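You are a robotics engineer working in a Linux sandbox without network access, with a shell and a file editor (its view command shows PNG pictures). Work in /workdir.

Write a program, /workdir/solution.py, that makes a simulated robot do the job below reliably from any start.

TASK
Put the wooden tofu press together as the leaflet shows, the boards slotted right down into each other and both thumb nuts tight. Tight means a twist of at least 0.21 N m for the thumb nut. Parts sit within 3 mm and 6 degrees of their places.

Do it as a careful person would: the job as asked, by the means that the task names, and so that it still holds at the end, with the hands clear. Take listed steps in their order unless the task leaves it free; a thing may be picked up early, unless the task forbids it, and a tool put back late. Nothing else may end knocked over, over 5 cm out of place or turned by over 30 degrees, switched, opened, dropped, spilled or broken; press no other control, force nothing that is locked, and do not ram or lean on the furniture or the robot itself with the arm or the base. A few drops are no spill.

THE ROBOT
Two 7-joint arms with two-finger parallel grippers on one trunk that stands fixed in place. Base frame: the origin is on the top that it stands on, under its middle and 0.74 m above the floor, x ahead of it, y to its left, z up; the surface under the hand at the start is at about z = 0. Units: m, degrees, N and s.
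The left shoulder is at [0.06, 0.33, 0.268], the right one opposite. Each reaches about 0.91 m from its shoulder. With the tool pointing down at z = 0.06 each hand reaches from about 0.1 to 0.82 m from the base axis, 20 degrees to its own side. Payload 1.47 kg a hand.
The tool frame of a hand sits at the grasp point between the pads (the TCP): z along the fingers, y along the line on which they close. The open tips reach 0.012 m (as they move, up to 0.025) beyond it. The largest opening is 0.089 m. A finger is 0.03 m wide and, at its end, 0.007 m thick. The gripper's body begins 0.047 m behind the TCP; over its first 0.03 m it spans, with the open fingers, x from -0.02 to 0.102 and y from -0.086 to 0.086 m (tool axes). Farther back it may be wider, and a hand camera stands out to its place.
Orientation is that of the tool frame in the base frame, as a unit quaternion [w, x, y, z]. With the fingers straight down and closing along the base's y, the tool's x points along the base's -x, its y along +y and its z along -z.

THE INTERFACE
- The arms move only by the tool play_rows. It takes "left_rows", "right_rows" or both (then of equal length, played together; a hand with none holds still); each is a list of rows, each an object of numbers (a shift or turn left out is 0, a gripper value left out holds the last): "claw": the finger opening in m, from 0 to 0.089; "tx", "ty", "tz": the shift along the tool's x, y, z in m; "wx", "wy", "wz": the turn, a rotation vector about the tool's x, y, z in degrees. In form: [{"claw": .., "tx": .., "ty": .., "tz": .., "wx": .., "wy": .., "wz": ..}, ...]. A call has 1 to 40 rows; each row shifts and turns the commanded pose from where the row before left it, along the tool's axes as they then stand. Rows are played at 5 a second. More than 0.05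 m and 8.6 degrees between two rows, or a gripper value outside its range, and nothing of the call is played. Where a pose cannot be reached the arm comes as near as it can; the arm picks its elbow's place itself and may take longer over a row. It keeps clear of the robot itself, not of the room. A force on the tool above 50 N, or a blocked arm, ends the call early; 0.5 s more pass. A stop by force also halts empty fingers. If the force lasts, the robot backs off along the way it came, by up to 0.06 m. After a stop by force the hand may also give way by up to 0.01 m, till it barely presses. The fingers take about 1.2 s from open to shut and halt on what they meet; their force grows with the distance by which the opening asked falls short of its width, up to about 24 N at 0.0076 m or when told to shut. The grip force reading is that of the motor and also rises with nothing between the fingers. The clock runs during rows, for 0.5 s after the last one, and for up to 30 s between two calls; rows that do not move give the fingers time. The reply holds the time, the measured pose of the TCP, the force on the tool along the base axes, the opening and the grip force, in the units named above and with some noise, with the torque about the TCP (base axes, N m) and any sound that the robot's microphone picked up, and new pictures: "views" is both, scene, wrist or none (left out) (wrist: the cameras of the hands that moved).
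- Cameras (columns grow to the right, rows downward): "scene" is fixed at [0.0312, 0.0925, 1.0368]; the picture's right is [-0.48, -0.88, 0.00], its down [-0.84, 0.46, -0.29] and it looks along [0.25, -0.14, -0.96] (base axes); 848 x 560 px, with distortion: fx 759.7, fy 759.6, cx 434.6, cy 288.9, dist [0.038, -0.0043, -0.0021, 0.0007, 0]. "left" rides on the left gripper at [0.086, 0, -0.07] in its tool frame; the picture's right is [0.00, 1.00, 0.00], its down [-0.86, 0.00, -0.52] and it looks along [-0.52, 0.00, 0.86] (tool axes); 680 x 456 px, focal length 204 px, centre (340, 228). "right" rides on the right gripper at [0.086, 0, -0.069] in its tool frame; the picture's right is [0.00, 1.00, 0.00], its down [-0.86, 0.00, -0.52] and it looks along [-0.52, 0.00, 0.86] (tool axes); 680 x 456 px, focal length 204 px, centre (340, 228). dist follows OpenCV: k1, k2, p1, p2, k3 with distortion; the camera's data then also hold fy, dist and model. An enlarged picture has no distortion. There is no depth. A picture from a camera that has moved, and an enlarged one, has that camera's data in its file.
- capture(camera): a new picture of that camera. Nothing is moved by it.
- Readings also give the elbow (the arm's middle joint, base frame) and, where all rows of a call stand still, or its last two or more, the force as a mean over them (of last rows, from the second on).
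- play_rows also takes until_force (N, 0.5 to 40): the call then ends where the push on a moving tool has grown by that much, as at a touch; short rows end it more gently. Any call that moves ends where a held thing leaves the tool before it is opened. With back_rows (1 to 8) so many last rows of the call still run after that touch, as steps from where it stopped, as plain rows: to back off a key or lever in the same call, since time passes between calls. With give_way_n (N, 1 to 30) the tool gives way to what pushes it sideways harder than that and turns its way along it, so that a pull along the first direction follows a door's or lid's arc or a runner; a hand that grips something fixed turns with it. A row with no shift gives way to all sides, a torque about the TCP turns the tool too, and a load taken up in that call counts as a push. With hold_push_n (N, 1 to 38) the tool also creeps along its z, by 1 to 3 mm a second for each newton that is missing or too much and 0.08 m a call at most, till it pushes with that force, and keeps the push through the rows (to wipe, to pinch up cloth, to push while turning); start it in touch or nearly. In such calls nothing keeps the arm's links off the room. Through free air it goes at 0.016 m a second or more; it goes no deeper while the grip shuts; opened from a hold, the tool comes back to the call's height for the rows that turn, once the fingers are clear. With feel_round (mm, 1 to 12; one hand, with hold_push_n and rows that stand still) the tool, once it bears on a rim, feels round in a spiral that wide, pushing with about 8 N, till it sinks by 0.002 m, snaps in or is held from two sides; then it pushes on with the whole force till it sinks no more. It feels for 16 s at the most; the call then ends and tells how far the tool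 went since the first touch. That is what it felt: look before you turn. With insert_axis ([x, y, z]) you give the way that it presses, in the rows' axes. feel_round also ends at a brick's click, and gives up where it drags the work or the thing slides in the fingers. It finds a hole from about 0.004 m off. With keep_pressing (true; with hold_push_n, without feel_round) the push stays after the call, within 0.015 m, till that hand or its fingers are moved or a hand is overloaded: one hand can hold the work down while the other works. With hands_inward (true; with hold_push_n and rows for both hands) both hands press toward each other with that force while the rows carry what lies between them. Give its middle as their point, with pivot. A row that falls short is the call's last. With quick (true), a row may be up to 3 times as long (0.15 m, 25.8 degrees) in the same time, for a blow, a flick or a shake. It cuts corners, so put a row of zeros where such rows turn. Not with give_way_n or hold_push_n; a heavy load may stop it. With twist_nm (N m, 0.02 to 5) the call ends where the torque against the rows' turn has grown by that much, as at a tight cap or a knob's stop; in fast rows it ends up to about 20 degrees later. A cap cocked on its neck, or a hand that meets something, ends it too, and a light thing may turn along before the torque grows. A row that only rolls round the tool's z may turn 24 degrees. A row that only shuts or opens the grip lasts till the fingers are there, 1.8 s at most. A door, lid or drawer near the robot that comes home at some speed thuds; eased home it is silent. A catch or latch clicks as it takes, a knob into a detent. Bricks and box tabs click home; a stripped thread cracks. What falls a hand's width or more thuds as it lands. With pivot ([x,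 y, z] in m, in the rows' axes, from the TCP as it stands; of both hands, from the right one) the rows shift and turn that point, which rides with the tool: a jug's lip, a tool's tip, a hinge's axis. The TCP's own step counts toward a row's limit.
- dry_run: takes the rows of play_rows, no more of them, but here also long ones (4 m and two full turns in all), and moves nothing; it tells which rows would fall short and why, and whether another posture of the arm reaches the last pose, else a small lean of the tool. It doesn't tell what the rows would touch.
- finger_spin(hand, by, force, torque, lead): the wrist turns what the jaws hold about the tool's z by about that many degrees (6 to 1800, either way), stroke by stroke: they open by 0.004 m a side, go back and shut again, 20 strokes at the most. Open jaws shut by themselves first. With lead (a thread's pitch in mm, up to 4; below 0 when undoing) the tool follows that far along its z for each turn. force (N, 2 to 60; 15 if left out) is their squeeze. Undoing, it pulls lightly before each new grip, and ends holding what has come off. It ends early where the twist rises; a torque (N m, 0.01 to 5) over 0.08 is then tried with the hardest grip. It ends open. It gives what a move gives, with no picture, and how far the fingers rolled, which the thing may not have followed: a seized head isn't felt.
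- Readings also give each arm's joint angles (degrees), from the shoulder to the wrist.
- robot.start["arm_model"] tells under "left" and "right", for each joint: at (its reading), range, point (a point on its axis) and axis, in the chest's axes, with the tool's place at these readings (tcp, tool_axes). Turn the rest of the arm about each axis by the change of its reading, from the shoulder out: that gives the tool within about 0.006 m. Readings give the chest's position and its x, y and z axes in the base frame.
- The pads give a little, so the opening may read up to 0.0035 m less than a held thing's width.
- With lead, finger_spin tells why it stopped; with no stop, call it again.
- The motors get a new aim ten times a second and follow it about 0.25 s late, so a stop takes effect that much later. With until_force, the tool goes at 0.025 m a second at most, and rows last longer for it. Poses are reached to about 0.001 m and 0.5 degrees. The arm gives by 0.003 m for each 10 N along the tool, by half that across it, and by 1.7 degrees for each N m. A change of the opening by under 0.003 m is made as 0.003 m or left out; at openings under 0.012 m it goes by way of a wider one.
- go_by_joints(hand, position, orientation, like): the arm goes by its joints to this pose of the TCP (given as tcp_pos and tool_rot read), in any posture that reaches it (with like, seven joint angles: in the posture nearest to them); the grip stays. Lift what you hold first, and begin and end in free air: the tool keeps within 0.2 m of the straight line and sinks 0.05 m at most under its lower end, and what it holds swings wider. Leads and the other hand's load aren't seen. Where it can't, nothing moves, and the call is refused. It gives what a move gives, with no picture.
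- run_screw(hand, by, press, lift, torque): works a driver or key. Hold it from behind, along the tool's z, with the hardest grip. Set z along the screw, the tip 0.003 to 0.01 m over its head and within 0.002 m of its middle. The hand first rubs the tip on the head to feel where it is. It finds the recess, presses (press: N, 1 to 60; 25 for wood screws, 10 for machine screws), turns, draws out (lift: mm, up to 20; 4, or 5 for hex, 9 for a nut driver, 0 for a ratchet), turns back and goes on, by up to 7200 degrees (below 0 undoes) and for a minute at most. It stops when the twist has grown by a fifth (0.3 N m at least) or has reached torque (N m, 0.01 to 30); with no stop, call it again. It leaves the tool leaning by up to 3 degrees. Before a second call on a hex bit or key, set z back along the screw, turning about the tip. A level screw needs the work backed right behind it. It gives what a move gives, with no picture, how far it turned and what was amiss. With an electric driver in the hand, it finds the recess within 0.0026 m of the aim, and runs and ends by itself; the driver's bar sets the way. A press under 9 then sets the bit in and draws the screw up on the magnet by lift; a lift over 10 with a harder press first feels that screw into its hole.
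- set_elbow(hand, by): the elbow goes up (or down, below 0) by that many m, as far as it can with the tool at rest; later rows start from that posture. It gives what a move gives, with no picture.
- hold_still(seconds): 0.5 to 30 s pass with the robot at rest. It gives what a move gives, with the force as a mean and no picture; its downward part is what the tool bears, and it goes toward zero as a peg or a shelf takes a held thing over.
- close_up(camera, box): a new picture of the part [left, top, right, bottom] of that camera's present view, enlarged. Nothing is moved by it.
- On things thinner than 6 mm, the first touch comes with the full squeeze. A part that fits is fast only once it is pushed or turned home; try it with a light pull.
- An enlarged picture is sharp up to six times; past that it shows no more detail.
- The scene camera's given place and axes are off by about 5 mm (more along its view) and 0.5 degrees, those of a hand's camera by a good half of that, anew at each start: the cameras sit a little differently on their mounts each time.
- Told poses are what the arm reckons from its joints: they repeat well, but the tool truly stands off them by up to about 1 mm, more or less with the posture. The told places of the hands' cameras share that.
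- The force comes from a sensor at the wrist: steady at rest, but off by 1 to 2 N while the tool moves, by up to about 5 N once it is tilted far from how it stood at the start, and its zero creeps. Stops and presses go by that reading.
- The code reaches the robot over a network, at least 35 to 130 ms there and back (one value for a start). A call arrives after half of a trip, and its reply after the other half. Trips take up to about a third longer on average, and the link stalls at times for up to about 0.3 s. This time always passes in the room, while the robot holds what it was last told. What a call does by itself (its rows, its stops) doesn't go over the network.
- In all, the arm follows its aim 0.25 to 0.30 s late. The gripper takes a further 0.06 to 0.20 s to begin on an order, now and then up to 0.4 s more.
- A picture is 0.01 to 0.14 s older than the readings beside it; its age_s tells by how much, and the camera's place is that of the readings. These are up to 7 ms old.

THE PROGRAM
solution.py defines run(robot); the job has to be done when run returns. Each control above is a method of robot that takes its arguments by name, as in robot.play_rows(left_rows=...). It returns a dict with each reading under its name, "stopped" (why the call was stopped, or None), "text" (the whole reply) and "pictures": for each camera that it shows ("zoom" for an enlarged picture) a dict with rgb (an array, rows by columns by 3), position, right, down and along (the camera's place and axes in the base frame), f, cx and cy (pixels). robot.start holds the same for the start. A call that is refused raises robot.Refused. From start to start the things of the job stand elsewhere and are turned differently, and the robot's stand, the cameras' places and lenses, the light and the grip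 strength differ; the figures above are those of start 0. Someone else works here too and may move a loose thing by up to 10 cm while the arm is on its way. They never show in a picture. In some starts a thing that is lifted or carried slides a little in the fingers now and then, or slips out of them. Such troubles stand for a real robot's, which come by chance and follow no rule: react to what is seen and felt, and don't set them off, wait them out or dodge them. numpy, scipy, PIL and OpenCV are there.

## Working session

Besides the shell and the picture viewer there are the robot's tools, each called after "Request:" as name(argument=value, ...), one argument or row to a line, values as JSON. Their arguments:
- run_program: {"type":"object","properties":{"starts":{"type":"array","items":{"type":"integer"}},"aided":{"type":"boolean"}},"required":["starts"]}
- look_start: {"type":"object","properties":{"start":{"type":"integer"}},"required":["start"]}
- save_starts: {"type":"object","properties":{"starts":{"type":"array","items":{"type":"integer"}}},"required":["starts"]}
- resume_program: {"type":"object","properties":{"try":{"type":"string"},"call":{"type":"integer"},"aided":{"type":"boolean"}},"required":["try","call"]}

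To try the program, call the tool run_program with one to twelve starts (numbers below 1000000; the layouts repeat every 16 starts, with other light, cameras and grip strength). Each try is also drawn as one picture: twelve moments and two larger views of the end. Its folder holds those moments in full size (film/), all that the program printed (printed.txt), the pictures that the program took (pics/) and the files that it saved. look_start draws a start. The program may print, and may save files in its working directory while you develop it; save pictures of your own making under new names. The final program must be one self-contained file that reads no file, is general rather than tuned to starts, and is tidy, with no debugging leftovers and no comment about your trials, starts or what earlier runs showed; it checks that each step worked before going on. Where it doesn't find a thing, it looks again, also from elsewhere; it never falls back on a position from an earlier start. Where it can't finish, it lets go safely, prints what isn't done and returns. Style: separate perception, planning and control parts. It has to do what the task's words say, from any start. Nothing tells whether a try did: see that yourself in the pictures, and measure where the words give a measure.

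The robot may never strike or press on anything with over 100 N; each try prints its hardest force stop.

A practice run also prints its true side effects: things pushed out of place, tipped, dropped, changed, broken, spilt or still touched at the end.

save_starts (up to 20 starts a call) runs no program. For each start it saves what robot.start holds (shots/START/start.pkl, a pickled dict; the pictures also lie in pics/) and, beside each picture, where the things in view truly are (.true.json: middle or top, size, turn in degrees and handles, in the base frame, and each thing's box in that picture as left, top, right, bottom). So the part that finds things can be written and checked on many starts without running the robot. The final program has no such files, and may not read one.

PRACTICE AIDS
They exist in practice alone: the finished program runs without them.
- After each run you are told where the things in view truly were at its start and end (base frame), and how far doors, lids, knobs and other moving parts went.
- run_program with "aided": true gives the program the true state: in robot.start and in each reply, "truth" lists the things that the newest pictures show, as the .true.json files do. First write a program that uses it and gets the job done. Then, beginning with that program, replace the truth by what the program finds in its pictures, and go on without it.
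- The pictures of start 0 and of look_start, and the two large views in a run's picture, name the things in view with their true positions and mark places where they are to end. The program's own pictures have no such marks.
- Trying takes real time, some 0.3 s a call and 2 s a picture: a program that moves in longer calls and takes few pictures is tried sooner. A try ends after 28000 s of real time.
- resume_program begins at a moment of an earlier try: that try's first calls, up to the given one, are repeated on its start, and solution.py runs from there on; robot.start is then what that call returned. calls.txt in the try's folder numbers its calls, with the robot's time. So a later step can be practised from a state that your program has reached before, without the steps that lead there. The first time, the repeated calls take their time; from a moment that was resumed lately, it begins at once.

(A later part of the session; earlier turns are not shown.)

```bash
cd /workdir; ls; wc -l src/*.py dev/*.py; cat src/00_head.py src/10_geometry.py src/20_shape.py
```

```text
dev
mont.py
pics
runs
shots
solution.py
src
start0
   18 src/00_head.py
   81 src/10_geometry.py
  144 src/20_shape.py
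  153 src/22_kit.py
  103 src/24_gripper.py
   49 src/30_view.py
  112 src/32_fit.py
   28 src/38_world.py
   87 src/40_arm.py
   46 src/42_room.py
  201 src/44_plan.py
  115 src/50_hand.py
   51 dev/L.py
   17 dev/W.py
    5 dev/build.py
  114 dev/collect6.py
   57 dev/k0.py
   97 dev/lib0.py
   17 dev/plan_test.py
   31 dev/rect.py
   18 dev/t.py
   65 dev/t2.py
   94 dev/x1.py
   34 dev/x2.py
   30 dev/x3.py
 1767 total
"""Put the wooden tofu press together as its leaflet shows.

The file has five parts: geometry, the shapes of the kit and of the robot,
perception, planning, and control; the job that uses them comes last.
Lengths are in metres and angles in radians unless a name says otherwise.
"""
import functools
import itertools
from dataclasses import dataclass, field

import cv2
import numpy as np
from scipy import ndimage
from scipy.spatial import ConvexHull
from scipy.spatial.transform import Rotation

MM = 0.001
DEG = np.pi / 180
# =============================================================================
# Geometry: a pose is a 4 x 4 matrix
# =============================================================================


def pose(xyz=(0, 0, 0), turn=(0, 0, 0)):
    """The pose with that origin and that rotation vector or rotation matrix."""
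    turn = np.asarray(turn, float)
    result = np.eye(4)
    result[:3, :3] = turn if turn.ndim == 2 else cv2.Rodrigues(turn)[0]
    result[:3, 3] = xyz
    return result


def squared_up(matrix):
    """The rotation matrix nearest to a rounded one."""
    return Rotation.from_matrix(matrix).as_matrix()


def flat(x, y, yaw, z=0.0):
    """An upright pose, turned by yaw about the vertical."""
    return pose((x, y, z), (0, 0, yaw))


def inverse(frame):
    back = frame[:3, :3].T
    return pose(-back @ frame[:3, 3], back)


def apply(frame, points):
    return np.asarray(points) @ frame[:3, :3].T + frame[:3, 3]


def shifted(frame, by):
    return pose(by) @ frame


def raised(frame, by):
    return shifted(frame, (0, 0, by))


def yaw_of(frame):
    return np.arctan2(frame[1, 0], frame[0, 0])


def turn_of(frame):
    return Rotation.from_matrix(frame[:3, :3]).as_rotvec()


def offset(start, end):
    """Shift and rotation vector from one pose to another, in the first one's axes."""
    step = inverse(start) @ end
    return np.r_[step[:3, 3], turn_of(step)]


def distance(a, b):
    return np.linalg.norm(a[:3, 3] - b[:3, 3])


def unit(vectors):
    vectors = np.asarray(vectors, float)
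    return vectors / np.maximum(np.linalg.norm(vectors, axis=-1, keepdims=True), 1e-12)


def wrapped(angle, period=2 * np.pi):
    return (angle + period / 2) % period - period / 2


def circle(count, phase=0.0):
    """Unit vectors spread evenly round the z axis."""
    angles = phase + np.arange(count) * 2 * np.pi / count
    return np.c_[np.cos(angles), np.sin(angles), np.zeros(count)]


X_AXIS, Y_AXIS, Z_AXIS = np.eye(3)
DOWN = pose(turn=np.diag([-1.0, 1.0, -1.0]))    # a tool that points straight down


def ways_round(place, count):
    """The poses that look the same for a thing with that many ways round."""
    return [place @ flat(0, 0, k * 2 * np.pi / count) for k in range(count)]
# =============================================================================
# Shapes of the kit and of the robot
# =============================================================================


class Shape:
    """A rigid thing as convex solids, which hide and collide, and as edges, which are seen.

    An edge is kept as samples: a point on the axis of its rounding, its direction, the normals
    of the two faces that meet there, the rounding's radius, and a flag for a drum's flank.
    """

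    FACETS = 12

    def __init__(self, spacing=2.5 * MM):
        self.spacing = spacing
        self.planes = np.zeros((0, self.FACETS + 2, 4))
        self.corners = []
        self.samples = np.zeros((0, 14))

    def solid(self, normals, corners):
        normals, corners = np.asarray(normals, float), np.asarray(corners, float)
        planes = np.c_[normals, (corners @ normals.T).max(0)]
        self.planes = np.r_[self.planes, np.resize(planes, (1, self.FACETS + 2, 4))]
        self.corners.append(corners)

    def block(self, low, high, frame=np.eye(4)):
        corners = apply(frame, list(itertools.product(*zip(low, high))))
        self.solid(np.r_[frame[:3, :3].T, -frame[:3, :3].T], corners)

    def drum(self, x, y, radius, low, high):
        sides = circle(self.FACETS)
        rim = radius * circle(self.FACETS, np.pi / self.FACETS)
        self.solid(np.r_[sides, [Z_AXIS, -Z_AXIS]], np.r_[rim + (x, y, low), rim + (x, y, high)])

    def wedge(self, outline, low, high):
        """The convex hull of an outline in y and z, drawn out along x."""
        hull = np.asarray(outline, float)[ConvexHull(outline).vertices]
        sides = unit(np.roll(hull, -1, 0) - hull)
        normals = np.c_[np.zeros(len(hull)), sides[:, 1], -sides[:, 0]]
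        self.solid(np.r_[normals, [X_AXIS, -X_AXIS]], [(x, *corner) for x in (low, high) for corner in hull])

    def _add(self, points, tangents, first, second, rounding=0.0, flank=0.0):
        columns = [np.broadcast_to(part, points.shape) for part in (points, tangents, first, second)]
        extra = np.tile((rounding, flank), (len(points), 1))
        self.samples = np.r_[self.samples, np.hstack(columns + [extra])]

    def _along(self, start, end):
        start, end = np.asarray(start, float), np.asarray(end, float)
        count = max(2, round(np.linalg.norm(end - start) / self.spacing))
        return start + np.outer(np.arange(1, count + 1) / (count + 1), end - start), unit(end - start)

    def edge(self, start, end, first, second, rounding=0.0):
        points, tangent = self._along(start, end)
        self._add(points - rounding * np.add(first, second), tangent, first, second, rounding)

    def flanks(self, x, y, radius, low, high):
        """The two outlines of an upright drum."""
        points, tangent = self._along((x, y, low), (x, y, high))
        for side in (-1, 1):
            self._add(points, tangent, X_AXIS, X_AXIS, radius, side)

    def ring(self, x, y, z, radius, count, facing=Z_AXIS):
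        spokes = circle(count)
        self._add(radius * spokes + (x, y, z), np.cross(Z_AXIS, spokes), facing, facing)

    def turned_edges(self, x, y, profile, lobes=0, lobe_depth=0.0):
        """The rims and flanks of a turned thing; its profile of (radius, z) runs anticlockwise."""
        profile = np.asarray(profile, float)
        faces = unit(np.diff(profile, axis=0))[:, ::-1] * (1, -1)
        for (radius, z), below, above in zip(profile[1:], faces, faces[1:]):
            spokes = circle(max(12, round(2 * np.pi * radius / self.spacing)))
            wave = lobes * np.arctan2(spokes[:, 1:2], spokes[:, :1])
            scale = 1 - lobe_depth / 2 * (1 + np.cos(wave))
            outward = unit(scale * spokes - lobes * lobe_depth / 2 * np.sin(wave) * np.cross(Z_AXIS, spokes))
            self._add(radius * scale * spokes + (x, y, z), np.cross(Z_AXIS, outward),
                      *(face[0] * outward + face[1] * Z_AXIS for face in (below, above)))
        for start, end in zip(profile, profile[1:]):
            if start[0] == end[0] and start[1] < end[1] and not lobes:
                self.flanks(x, y, start[0], start[1], end[1])

    def marking(self, outline, z):
        """The outline of a recess in a top face."""
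        for start, end in zip(outline, np.roll(outline, -1, 0)):
            self.edge((*start, z), (*end, z), Z_AXIS, Z_AXIS)

    def prism_edges(self, outline, low, high, axes=(0, 1, 2), rounding=0.0, ends=(-1, 1), walls=True):
        """The edges of an outline (anticlockwise, along axes[:2]) drawn out along axes[2]."""
        basis = np.eye(3)[list(axes)]
        corners = np.asarray(outline, float) @ basis[:2]
        sides = unit(np.roll(outline, -1, 0) - np.asarray(outline))
        normals = sides[:, ::-1] * (1, -1) @ basis[:2]
        for i, corner in enumerate(corners):
            following = corners[(i + 1) % len(corners)]
            for end in ends:
                level = basis[2] * (high if end > 0 else low)
                self.edge(corner + level, following + level, normals[i], end * basis[2], rounding)
            if walls:
                convex = sides[i - 1, 0] * sides[i, 1] > sides[i - 1, 1] * sides[i, 0]
                self.edge(corner + basis[2] * low, corner + basis[2] * high, normals[i - 1], normals[i],
                          rounding if convex else 0.0)

    def edges_from(self, eye):
        """Points and directions of the edges that face an eye, given in the shape's frame."""
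        axis, tangent, first, second = (self.samples[:, i:i + 3] for i in (0, 3, 6, 9))
        rounding, flank = self.samples[:, 12:13], self.samples[:, 13:]
        sight = unit(eye - axis)
        shown = np.c_[(first * sight).sum(1), (second * sight).sum(1)] > 0.02
        crease = unit(first + second)
        across = unit(np.cross(tangent, sight))
        across *= np.where(flank != 0, flank, np.sign((across * crease).sum(1, keepdims=True)))
        outward = np.where(shown.all(1, keepdims=True) & (flank == 0), crease, across)
        keep = shown.any(1) | (flank[:, 0] != 0)
        return (axis + rounding * outward)[keep], tangent[keep]

    def hides(self, eye, points, grow):
        """Which points lie behind the solids, grown by that much, as seen from the eye."""
        if not len(self.planes):
            return np.zeros(len(points), bool)
        normals, reach = self.planes[..., :3], self.planes[..., 3] + grow
        rate = np.einsum("kpi,ni->nkp", normals, points - eye)
        rate = np.where(np.abs(rate) < 1e-12, 1e-12, rate)
        meets = (reach - normals @ eye) / rate
        enters = np.where(rate < 0, meets, 0.0).max(2)
        leaves = np.where(rate > 0, meets, 1.0).min(2)
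        return (enters < leaves).any(1)

    @functools.cache
    def skin(self, spacing):
        """Points all over the surface of the solids, about that far apart."""
        points = []
        for corners in self.corners:
            for triangle in corners[ConvexHull(corners).simplices]:
                count = int(np.ptp(triangle, axis=0).max() / spacing * 1.5) + 1
                shares = np.mgrid[:count + 1, :count + 1].reshape(2, -1).T / count
                shares = shares[shares.sum(1) < 1 + 1e-9]
                points.append(triangle[0] + shares @ (triangle[1:] - triangle[0]))
        points = np.vstack(points)
        points = points[np.unique(np.rint(points / spacing), axis=0, return_index=True)[1]]
        return np.vstack([points, *self.corners])


def rectangle(length, width, x=0.0, y=0.0):
    return np.array([(-1, -1), (1, -1), (1, 1), (-1, 1)]) * (length / 2, width / 2) + (x, y)
```

```bash
cd /workdir; cat src/22_kit.py src/24_gripper.py src/30_view.py src/32_fit.py src/38_world.py
```

```text
BASE_TOP = 22 * MM
POST_X = 88 * MM
POST_SHOULDER = 94.5 * MM
POST_TOP = 134.5 * MM
GROOVE_Y = 34 * MM       # where the long boards stand, and so where the short ones are slotted
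CROSSING_X = 54 * MM     # where the short boards stand, and so where the long ones are slotted
BOARD_THICKNESS = 8 * MM
RACK_FLOOR = 10 * MM
RACK_Y = 21 * MM


def slab_shape(length, width, height, rounding):
    shape = Shape()
    shape.block((-length / 2, -width / 2, 0), (length / 2, width / 2, height))
    shape.prism_edges(rectangle(length, width), 0, height, rounding=rounding)
    return shape


def base_shape():
    shape = slab_shape(220 * MM, 116 * MM, BASE_TOP, 0.2 * MM)
    for side in (-1, 1):
        shape.marking(rectangle(145.4 * MM, 9.3 * MM, y=side * GROOVE_Y), BASE_TOP)
        shape.drum(side * 30 * MM, 0, 4 * MM, BASE_TOP, 30 * MM)
        shape.ring(side * 30 * MM, 0, 30.7 * MM, 3 * MM, 12)
        x = side * POST_X
        shape.drum(x, 0, 7.4 * MM, BASE_TOP, POST_SHOULDER)
        shape.drum(x, 0, 4 * MM, POST_SHOULDER, POST_TOP - 0.5 * MM)
        shape.turned_edges(x, 0, [(7.4 * MM, BASE_TOP), (7.4 * MM, POST_SHOULDER), (4 * MM, POST_SHOULDER)])
        shape.turned_edges(x, 0, [(3.95 * MM, POST_SHOULDER), (3.95 * MM, POST_TOP - MM), (3 * MM, POST_TOP),
                                  (0, POST_TOP)])
    return shape


def plate_shape():
    shape = slab_shape(97 * MM, 57 * MM, 12 * MM, 0.5 * MM)
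    for side in (-1, 1):
        shape.ring(side * 30 * MM, 0, 12 * MM, 4.6 * MM, 16)
    return shape


def board_shape(length, height, slot_x, slots_up):
    end, inner, outer = length / 2, slot_x - 4.4 * MM, slot_x + 4.4 * MM
    floor, half, flare = height - 25.3 * MM, BOARD_THICKNESS / 2, 2 * MM
    right = [(end, 0), (end, height), (outer + flare, height), (outer, height - flare), (outer, floor),
             (inner, floor), (inner, height - flare), (inner - flare, height)]
    outline = np.array(right + [(-x, z) for x, z in reversed(right)])
    shape = Shape()
    shape.prism_edges(outline if slots_up else (outline * (1, -1) + (0, height))[::-1], -half, half,
                      axes=(0, 2, 1), rounding=0.2 * MM)
    low, high = (0, floor) if slots_up else (height - floor, height)
    shape.block((-end, -half, low), (end, half, high))
    for start, stop in ((-end, -outer - MM), (MM - inner, inner - MM), (outer + MM, end)):
        shape.block((start, -half, 0), (stop, half, height))
    return shape


def rack_shape(board_length):
    shape = slab_shape(board_length + 22 * MM, 80 * MM, RACK_FLOOR, 1.5 * MM)
    corner = np.array([board_length / 2 + 5 * MM, 9 * MM, 5 * MM])
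    for side in (-1, 1):
        shape.block(-corner, corner, pose((0, side * RACK_Y, RACK_FLOOR + 5 * MM)))
    return shape


def plunger_shape():
    shape = slab_shape(98 * MM, 57.7 * MM, 9.4 * MM, 0.5 * MM)
    shape.block((-30 * MM, -11 * MM, 9.4 * MM), (30 * MM, 11 * MM, 57.2 * MM))
    shape.prism_edges(rectangle(59.8 * MM, 22 * MM), 9.4 * MM, 57.2 * MM, rounding=0.7 * MM, ends=(1,))
    return shape


def bar_shape():
    shape = slab_shape(208 * MM, 28 * MM, 14 * MM, 0.7 * MM)
    for side in (-1, 1):
        shape.ring(side * POST_X, 0, 14 * MM, 4.6 * MM, 16)
    return shape


def collar_shape(radius, bore, height, lobes=0, lobe_depth=0.0):
    """A chamfered drum with a hole: a buffer or, with lobes, a thumb nut."""
    shape = Shape(1.2 * MM)
    shape.drum(0, 0, radius * (1 - lobe_depth), 0, height - MM)
    shape.turned_edges(0, 0, [(bore, 0), (radius - MM, 0), (radius, MM), (radius, height - MM),
                              (radius - MM, height), (bore + MM, height), (bore, height - MM), (bore, 0)],
                       lobes, lobe_depth)
    return shape


def leaflet_shape():
    """A card that leans back on a stand; its face looks along -y."""
    shape = Shape(8 * MM)
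    outline = np.array([(-0.0965, 0), (0.0965, 0), (0.0965, 0.265), (0.09, 0.265)])
    shape.wedge(outline, -0.21, 0.21)
    shape.prism_edges(outline, -0.21, 0.21, axes=(1, 2, 0))
    return shape


@dataclass(frozen=True, eq=False)
class Kind:
    """A sort of thing. Its frame is at the middle of its foot; the fingers close along its y."""
    name: str
    shape: Shape
    colour: str
    turns: int = 2             # how many ways round it is the same
    width: float = 0.0         # across the grip
    tip_level: float = 0.0     # how high above its foot the finger tips end
    span: tuple = (0, 0)       # from and to how far off its middle it may be gripped
    lean: float = 0.0          # how far the hand may lean along it

    @property
    def corners(self):
        return np.vstack(self.shape.corners)


BASE = Kind("base", base_shape(), "dark")
PLATE = Kind("drain plate", plate_shape(), "white", 2, 57 * MM, 2.5 * MM, (0, 30 * MM), 30 * DEG)
LONG_BOARD = Kind("long board", board_shape(144 * MM, 60 * MM, CROSSING_X, True), "pale", 2, BOARD_THICKNESS,
                  35 * MM, (0, 25 * MM), 30 * DEG)
# Between a post and the long boards there is no room for a finger, so a short board is taken by its end.
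SHORT_BOARD = Kind("short board", board_shape(104 * MM, 50 * MM, GROOVE_Y, False), "orange", 2, BOARD_THICKNESS,
                   22 * MM, (55.5 * MM, 55.5 * MM))
PLUNGER = Kind("plunger", plunger_shape(), "pale", 2, 22 * MM, 41 * MM, (0, 10 * MM), 30 * DEG)
BAR = Kind("press bar", bar_shape(), "dark", 2, 28 * MM, 2.5 * MM, (0, 30 * MM), 30 * DEG)
BUFFER = Kind("buffer", collar_shape(11 * MM, 4.6 * MM, 16 * MM), "green", 8, 22 * MM, 3 * MM, (0, 0), 40 * DEG)
NUT = Kind("thumb nut", collar_shape(16 * MM, 4.35 * MM, 18 * MM, 8, 0.065), "black", 8, 31 * MM, 3 * MM, (0, 0),
           40 * DEG)
LONG_RACK = Kind("long rack", rack_shape(144 * MM), "orange")
SHORT_RACK = Kind("short rack", rack_shape(104 * MM), "orange")
LEAFLET = Kind("leaflet", leaflet_shape(), "white", 1)


@dataclass(frozen=True, eq=False)
class Step:
    """A step of the leaflet: a part, its seat on the base, and how far above that it first meets anything."""
    kind: Kind
    seat: np.ndarray
    entry: float


def both_sides(kind, x, y, z, yaw, entry_level):
    return [Step(kind, flat(side * x, side * y, yaw, z), entry_level - z) for side in (-1, 1)]


BOX_TOP = 72 * MM
STEPS = [
    Step(PLATE, flat(0, 0, 0, BASE_TOP), 9 * MM),
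    *both_sides(LONG_BOARD, 0, GROOVE_Y, 12 * MM, 0, 34 * MM),
    *both_sides(SHORT_BOARD, CROSSING_X, 0, BASE_TOP, 90 * DEG, BOX_TOP),
    Step(PLUNGER, flat(0, 0, 0, 34 * MM), BOX_TOP - 34 * MM),
    Step(BAR, flat(0, 0, 0, POST_SHOULDER), POST_TOP - POST_SHOULDER),
    *both_sides(BUFFER, POST_X, 0, POST_SHOULDER + 14 * MM, 0, POST_TOP),
    *both_sides(NUT, POST_X, 0, POST_SHOULDER + 30 * MM, 0, POST_TOP),
]
FULL_OPENING = 0.089
FINGER_HALF_WIDTH = 0.015


def tip_reach(opening):
    """How far the finger tips reach beyond the tool's origin; they swing on 55 mm links."""
    return np.sqrt(0.055 ** 2 - (opening / 2 - 0.009) ** 2) - 0.030


@functools.cache
def gripper_shape(opening, with_camera=False):
    """The gripper in the tool's frame."""
    shape = Shape()
    shape.wedge([(k * y, z) for k in (-1, 1) for y, z in ((0.045, -0.047), (0.056, -0.07), (0.056, -0.15))],
                -0.022, 0.025)
    shape.wedge([(k * y, z) for k in (-1, 1) for y, z in ((0.02, -0.066), (0.04, -0.09), (0.04, -0.16))],
                -0.038, 0.038)
    shape.block((-0.057, -0.016, -0.125), (-0.03, 0.016, -0.081))
    shape.block((-0.013, -0.066, -0.178), (0.013, 0.066, -0.15))
    if with_camera:
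        mount = pose((0.086, 0, -0.0695), (0, -31 * DEG, 0))
        shape.block((-0.013, -0.013, -0.028), (0.013, 0.013, -0.001), mount)
        shape.block((-0.09, -0.006, -0.028), (-0.013, 0.006, -0.012), mount)
    pad, tip = opening / 2, tip_reach(opening)
    pivot, joint = np.array([0.035, -0.091]), np.array([pad + 0.026, tip - 0.061])
    along = unit(joint - pivot)
    out = along[::-1] * (1, -1)
    finger = np.array([(pad, tip), (pad + 0.0075, tip), (pad + 0.013, tip - 0.008), (pad, tip - 0.04),
                       (pad + 0.02, tip - 0.043)])
    links = np.array([(pad + 0.012, tip - 0.012), (pad + 0.002, tip - 0.04), (0.012, -0.07), pivot,
                      joint + 0.008 * along, pivot + 0.054 * along + 0.023 * out, pivot + 0.03 * out])
    for side in (-1, 1):
        shape.wedge(finger * (side, 1), -FINGER_HALF_WIDTH, FINGER_HALF_WIDTH)
        shape.wedge(links * (side, 1), -0.0125, 0.0125)
    return shape


def open_fingers_shape():
    """The edges of the open fingers that stand out in the hand's own camera."""
    shape, facing = Shape(0.7 * MM), (0.7, 0, -0.7)
    lines = np.array([((-11, 44.45, 10.59), (11, 44.45, 10.59)), ((-14.51, 44.45, 7), (-14.51, 44.45, -22)),
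                      ((15, 52.08, 8), (15, 52.08, -6)), ((12, 55.27, -4), (12, 55.27, -20)),
                      ((15, 46.8, 10.52), (15, 50.8, 10.52))]) * MM
    for side in (-1, 1):
        for start, end in lines * (1, side, 1):
            shape.edge(start, end, facing, facing)
    return shape


def link_balls():
    """Balls (x, y, z, radius) round the right arm in its zero posture, from its shoulder, and their links."""
    tubes = [
        (0, (0, 0, -290, 66), (0, 0, -290, 66)),
        (0, (0, 0, -230, 50), (0, 0, -120, 50)),
        (1, (0, 0, -90, 50), (0, 0, 0, 54)),
        (2, (0, 40, 0, 52), (0, 72, 0, 54)),
        (2, (0, 72, 30, 50), (0, 72, 105, 54)),
        (2, (0, 35, 105, 52), (0, 0, 105, 54)),
        (3, (0, 0, 140, 48), (0, 10, 230, 48)),
        (3, (25, 30, 270, 52), (52, 30, 293, 52)),
        (4, (52, 0, 293, 50), (52, -55, 293, 52)),
        (4, (25, -70, 335, 40), (-25, -60, 390, 48)),
        (4, (-25, -25, 385, 46), (-25, 0, 385, 48)),
        (5, (-25, 0, 420, 43), (-25, 0, 490, 43)),
        (5, (-25, -15, 520, 42), (-25, -62, 580, 38)),
        (5, (-25, -64, 610, 38), (-25, -62, 638, 39)),
        (6, (-25, -30, 635, 42), (-25, 8, 635, 42)),
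        (6, (-52, 0, 655, 43), (-101, 0, 635, 43)),
        (6, (-101, 0, 660, 42), (-101, 0, 720, 42)),
    ]
    balls, links = [], []
    for link, start, end in tubes:
        count = int(np.ceil(np.linalg.norm(np.subtract(end, start)) / 30)) + 1
        balls += list(np.linspace(start, end, count) * MM)
        links += [link] * count
    return np.array(balls), np.array(links)


LINK_BALLS, BALL_LINKS = link_balls()
HAND_BALLS = np.array([(0, 0, -110, 75), (0, -40, -40, 60), (0, 40, -40, 60), (80, 0, -90, 45)]) * MM


def mast_shape():
    """The robot's camera mast, which stands at the origin and leans back."""
    shape = Shape()
    shape.drum(0, 0, 0.053, 0, 0.06)
    shape.drum(0, 0, 0.042, 0.06, 0.09)
    shape.block((-0.11, -0.028, 0.09), (0.075, 0.028, 0.115))
    shape.block((-0.022, -0.02, 0), (0.022, 0.02, 1.0), pose((0, 0, 0.1), (0, -15 * DEG, 0)))
    return shape


def walls_shape(left, right):
    """The space round the work place in which walls may stand."""
    shape = Shape()
    shape.block((-1, left, -1), (1.5, left + 1, 2))
    shape.block((-1, right - 1, -1), (1.5, right, 2))
    shape.block((0.66, -2, -1), (1.5, 2, 2))
    shape.block((-1.5, -2, -1), (-0.35, 2, 2))
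    return shape


MAST = mast_shape()
# =============================================================================
# Perception
# =============================================================================


def told_frame(picture):
    axes = np.array([picture["right"], picture["down"], picture["along"]]).T
    return pose(picture["position"], squared_up(axes))


class View:
    """A picture and the place of its camera (x right, y down, z along the view)."""

    def __init__(self, picture, frame):
        self.frame = frame
        self.focal = float(picture["f"])
        self.centre = np.array([picture["cx"], picture["cy"]]) - 0.5
        self.rgb = cv2.GaussianBlur(np.asarray(picture["rgb"], np.float32), (0, 0), 0.7)
        self.size = np.array(self.rgb.shape[1::-1])

    @property
    def eye(self):
        return self.frame[:3, 3]

    def project(self, points):
        local = apply(inverse(self.frame), points)
        return self.centre + self.focal * local[..., :2] / np.maximum(local[..., 2:], 1e-6)

    def on_level(self, pixels, height=0.0):
        """Where the lines of sight through these pixels meet a level plane."""
        rays = (np.asarray(pixels, float) - self.centre) / self.focal @ self.frame[:3, :2].T + self.frame[:3, 2]
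        return self.eye + rays * (height - self.eye[2]) / np.minimum(rays[..., 2:], -1e-6)

    def shows(self, pixels, border=3):
        return ((pixels >= border) & (pixels < self.size - border)).all(-1)

    @staticmethod
    def sample(image, pixels):
        pixels = np.asarray(pixels, np.float32)
        return cv2.remap(image, pixels[..., 0], pixels[..., 1], cv2.INTER_LINEAR, borderMode=cv2.BORDER_REPLICATE)

    def contrast_across(self, pixels, normals, reach):
        """Colour steps, relative to the brightness, at whole pixels along each normal."""
        steps = np.arange(-reach - 1, reach + 2)
        lines = pixels[:, None] + steps[:, None] * normals[:, None]
        aside = normals[:, None, ::-1] * (1, -1)
        colours = sum(self.sample(self.rgb, lines + k * aside) for k in (-1.5, 0, 1.5)) / 3
        rise = np.linalg.norm(colours[:, 2:] - colours[:, :-2], axis=2)
        return rise, rise / (colours[:, 1:-1].mean(2) + 40)
@dataclass
class Fit:
    """A fitted pose, the share of its edges that the pictures bear out, and its uncertainty."""
    pose: np.ndarray
    support: float = 0.0
    count: int = 0
    spread: np.ndarray = field(default_factory=lambda: np.full(6, np.inf))


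EDGE_CONTRAST = 0.045    # the least colour step that counts as an edge
EDGE_NOISE = 2.0         # pixels; generous, since the errors along one edge go together


def seen_edges(view, shape, place, blockers=()):
    """The shape's edge samples that the view should show: points, pixels and normals in the picture."""
    eye = apply(inverse(place), view.eye)
    points, tangents = shape.edges_from(eye)
    keep = ~shape.hides(eye, points, -0.7 * MM)
    points, tangents = apply(place, points[keep]), tangents[keep] @ place[:3, :3].T
    pixels = view.project(points)
    course = view.project(points + 0.1 * MM * tangents) - pixels
    keep = view.shows(pixels) & (np.linalg.norm(unit(points - view.eye) - tangents, axis=1) > 0.05)
    for other, other_place in blockers:
        back = inverse(other_place)
        keep[keep] = ~other.hides(apply(back, view.eye), apply(back, points[keep]), 1.2 * MM)
    return points[keep], pixels[keep], unit(course[keep])[:, ::-1] * (1, -1)


def edge_slopes(view, points, normals, pivot):
    """How far each edge point moves along its normal, in pixels, as the shape moves about the pivot."""
    local = apply(inverse(view.frame), points)
    depth = local[:, 2:]
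    slope = np.c_[normals, -(normals * local[:, :2]).sum(1, keepdims=True) / depth] * view.focal / depth
    slope = slope @ view.frame[:3, :3].T @ pivot[:3, :3]
    return np.c_[slope, np.cross(apply(inverse(pivot), points), slope)]


def nearest_edges(view, pixels, normals, width):
    """For each sample, the way along its normal to the likeliest edge and that edge's contrast."""
    reach = int(np.ceil(2.5 * width)) + 1
    rise, contrast = view.contrast_across(pixels, normals, reach)
    steps = np.arange(-reach + 1, reach)
    peak = (rise[:, 1:-1] >= rise[:, :-2]) & (rise[:, 1:-1] > rise[:, 2:])
    appeal = peak * np.sqrt(contrast[:, 1:-1]) * np.exp(-0.5 * (steps / width) ** 2)
    best, rows = appeal.argmax(1) + 1, np.arange(len(pixels))
    before, at, after = rise[rows, best - 1], rise[rows, best], rise[rows, best + 1]
    fine = 0.5 * (before - after) / np.minimum(before - 2 * at + after, -1e-6)
    return best - reach + np.clip(fine, -0.5, 0.5), contrast[rows, best] * (appeal.max(1) > 0)


def search_edges(views, shape, guess, sigma, pivot, blockers):
    """The move about the pivot, within the given spreads, that lays the most edges on contrast."""
    reach, slopes, profiles = 60, [], []
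    for view in views:
        points, pixels, normals = seen_edges(view, shape, guess, blockers)
        if len(points):
            pick = slice(None, None, 1 + len(points) // 300)
            slopes.append(edge_slopes(view, points[pick], normals[pick], pivot))
            contrast = view.contrast_across(pixels[pick], normals[pick], reach)[1]
            profiles.append(np.tanh(contrast / (4 * EDGE_CONTRAST)))
    if not slopes:
        return np.zeros(6)
    slopes, profiles = np.vstack(slopes) * sigma, np.vstack(profiles)
    profiles -= ndimage.uniform_filter1d(profiles, 15, axis=1, mode="nearest")
    scatter = np.sqrt((slopes ** 2).sum(1).mean())
    random, rows = np.random.default_rng(0), np.arange(len(slopes))
    moves = np.zeros((1, 6))
    for shrink, count in ((1.3, 4000), (0.4, 2000), (0.15, 1500), (0.05, 1000)):
        tries = moves[np.arange(count) % len(moves)] + shrink * random.standard_normal((count, 6))
        tries = np.r_[moves, tries * (sigma > 0)]
        smooth = ndimage.gaussian_filter1d(profiles, np.clip(0.2 * shrink * scatter, 0.7, 3.0), axis=1)
        ways = np.clip(np.rint(tries @ slopes.T).astype(int), -reach, reach) + reach
        merit = smooth[rows, ways].mean(1) - 0.002 * (tries ** 2).sum(1)
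        moves = tries[np.argsort(-merit)[:count // 100]]
    return moves[0] * sigma


def fit_edges(views, shape, guess, sigma, pivot=None, blockers=(), search=True):
    """Refine a shape's pose on the edges of the views.

    sigma holds the guess's uncertainty as shifts along and turns about the pivot's axes; a zero
    keeps that freedom fixed. Blockers are (shape, pose) pairs that may stand in the way.
    """
    sigma = np.asarray(sigma, float)
    pivot = guess if pivot is None else pivot
    hold = inverse(pivot) @ guess
    move = search_edges(views, shape, guess, sigma, pivot, blockers) if search else np.zeros(6)
    fit = Fit(guess)
    for width in (4.0, 3.0, 2.0, 2.0, 1.5, 1.5, 1.5):
        moved = pivot @ pose(move[:3], move[3:])
        slopes, ways, contrast = [], [], []
        for view in views:
            points, pixels, normals = seen_edges(view, shape, moved @ hold, blockers)
            if len(points):
                slopes.append(edge_slopes(view, points, normals, moved))
                way, strength = nearest_edges(view, pixels, normals, width)
                ways.append(way)
                contrast.append(strength)
        if sum(map(len, ways)) < 12:
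            return Fit(guess)
        slopes, ways, contrast = np.vstack(slopes) * sigma, np.concatenate(ways), np.concatenate(contrast)
        trust = np.clip(contrast / EDGE_CONTRAST - 0.5, 0, 2) / 2 / EDGE_NOISE ** 2
        scaled, step = move / np.maximum(sigma, 1e-12), np.zeros(6)
        for _ in range(4):
            weights = trust / (1 + ((ways - slopes @ step) / (0.45 * width)) ** 2) ** 2
            normal = slopes.T @ (weights[:, None] * slopes) + np.eye(6)
            step = np.linalg.solve(normal, slopes.T @ (weights * ways) - scaled)
        move = move + step * sigma
        borne = (np.abs(ways - slopes @ step) < 1.3) & (contrast > EDGE_CONTRAST)
        fit = Fit(pivot @ pose(move[:3], move[3:]) @ hold, borne.mean(), int(borne.sum()),
                  np.sqrt(np.diag(np.linalg.inv(normal))) * sigma)
    return fit
@dataclass(eq=False)
class Thing:
    kind: Kind
    pose: np.ndarray


@dataclass
class World:
    """What is known of the work place."""
    base: Thing = None
    loose: list = field(default_factory=list)       # parts that wait to be built in
    built: list = field(default_factory=list)       # parts on the base, with poses in its frame
    standing: list = field(default_factory=list)    # racks and leaflets
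    clutter: Shape = field(default_factory=Shape)   # whatever else lies about

    def built_solids(self, without=None):
        return [(thing.kind.shape, self.base.pose @ thing.pose) for thing in self.built if thing is not without]

    def seen_solids(self, without=None):
        """The things whose shapes are known, as (shape, pose) pairs."""
        things = [thing for thing in (self.base, *self.loose, *self.standing) if thing not in (None, without)]
        return [(thing.kind.shape, thing.pose) for thing in things] + self.built_solids(without) + [(MAST, np.eye(4))]

    def solids(self, without=None):
        """All that the robot has to keep off, except the table."""
        sideways = [thing.pose[1, 3] for thing in (*self.loose, *self.standing)] + [0.0]
        walls = walls_shape(max(0.52, max(sideways) + 0.2), min(-0.48, min(sideways) - 0.2))
        return self.seen_solids(without) + [(self.clutter, np.eye(4)), (walls, np.eye(4))]
```

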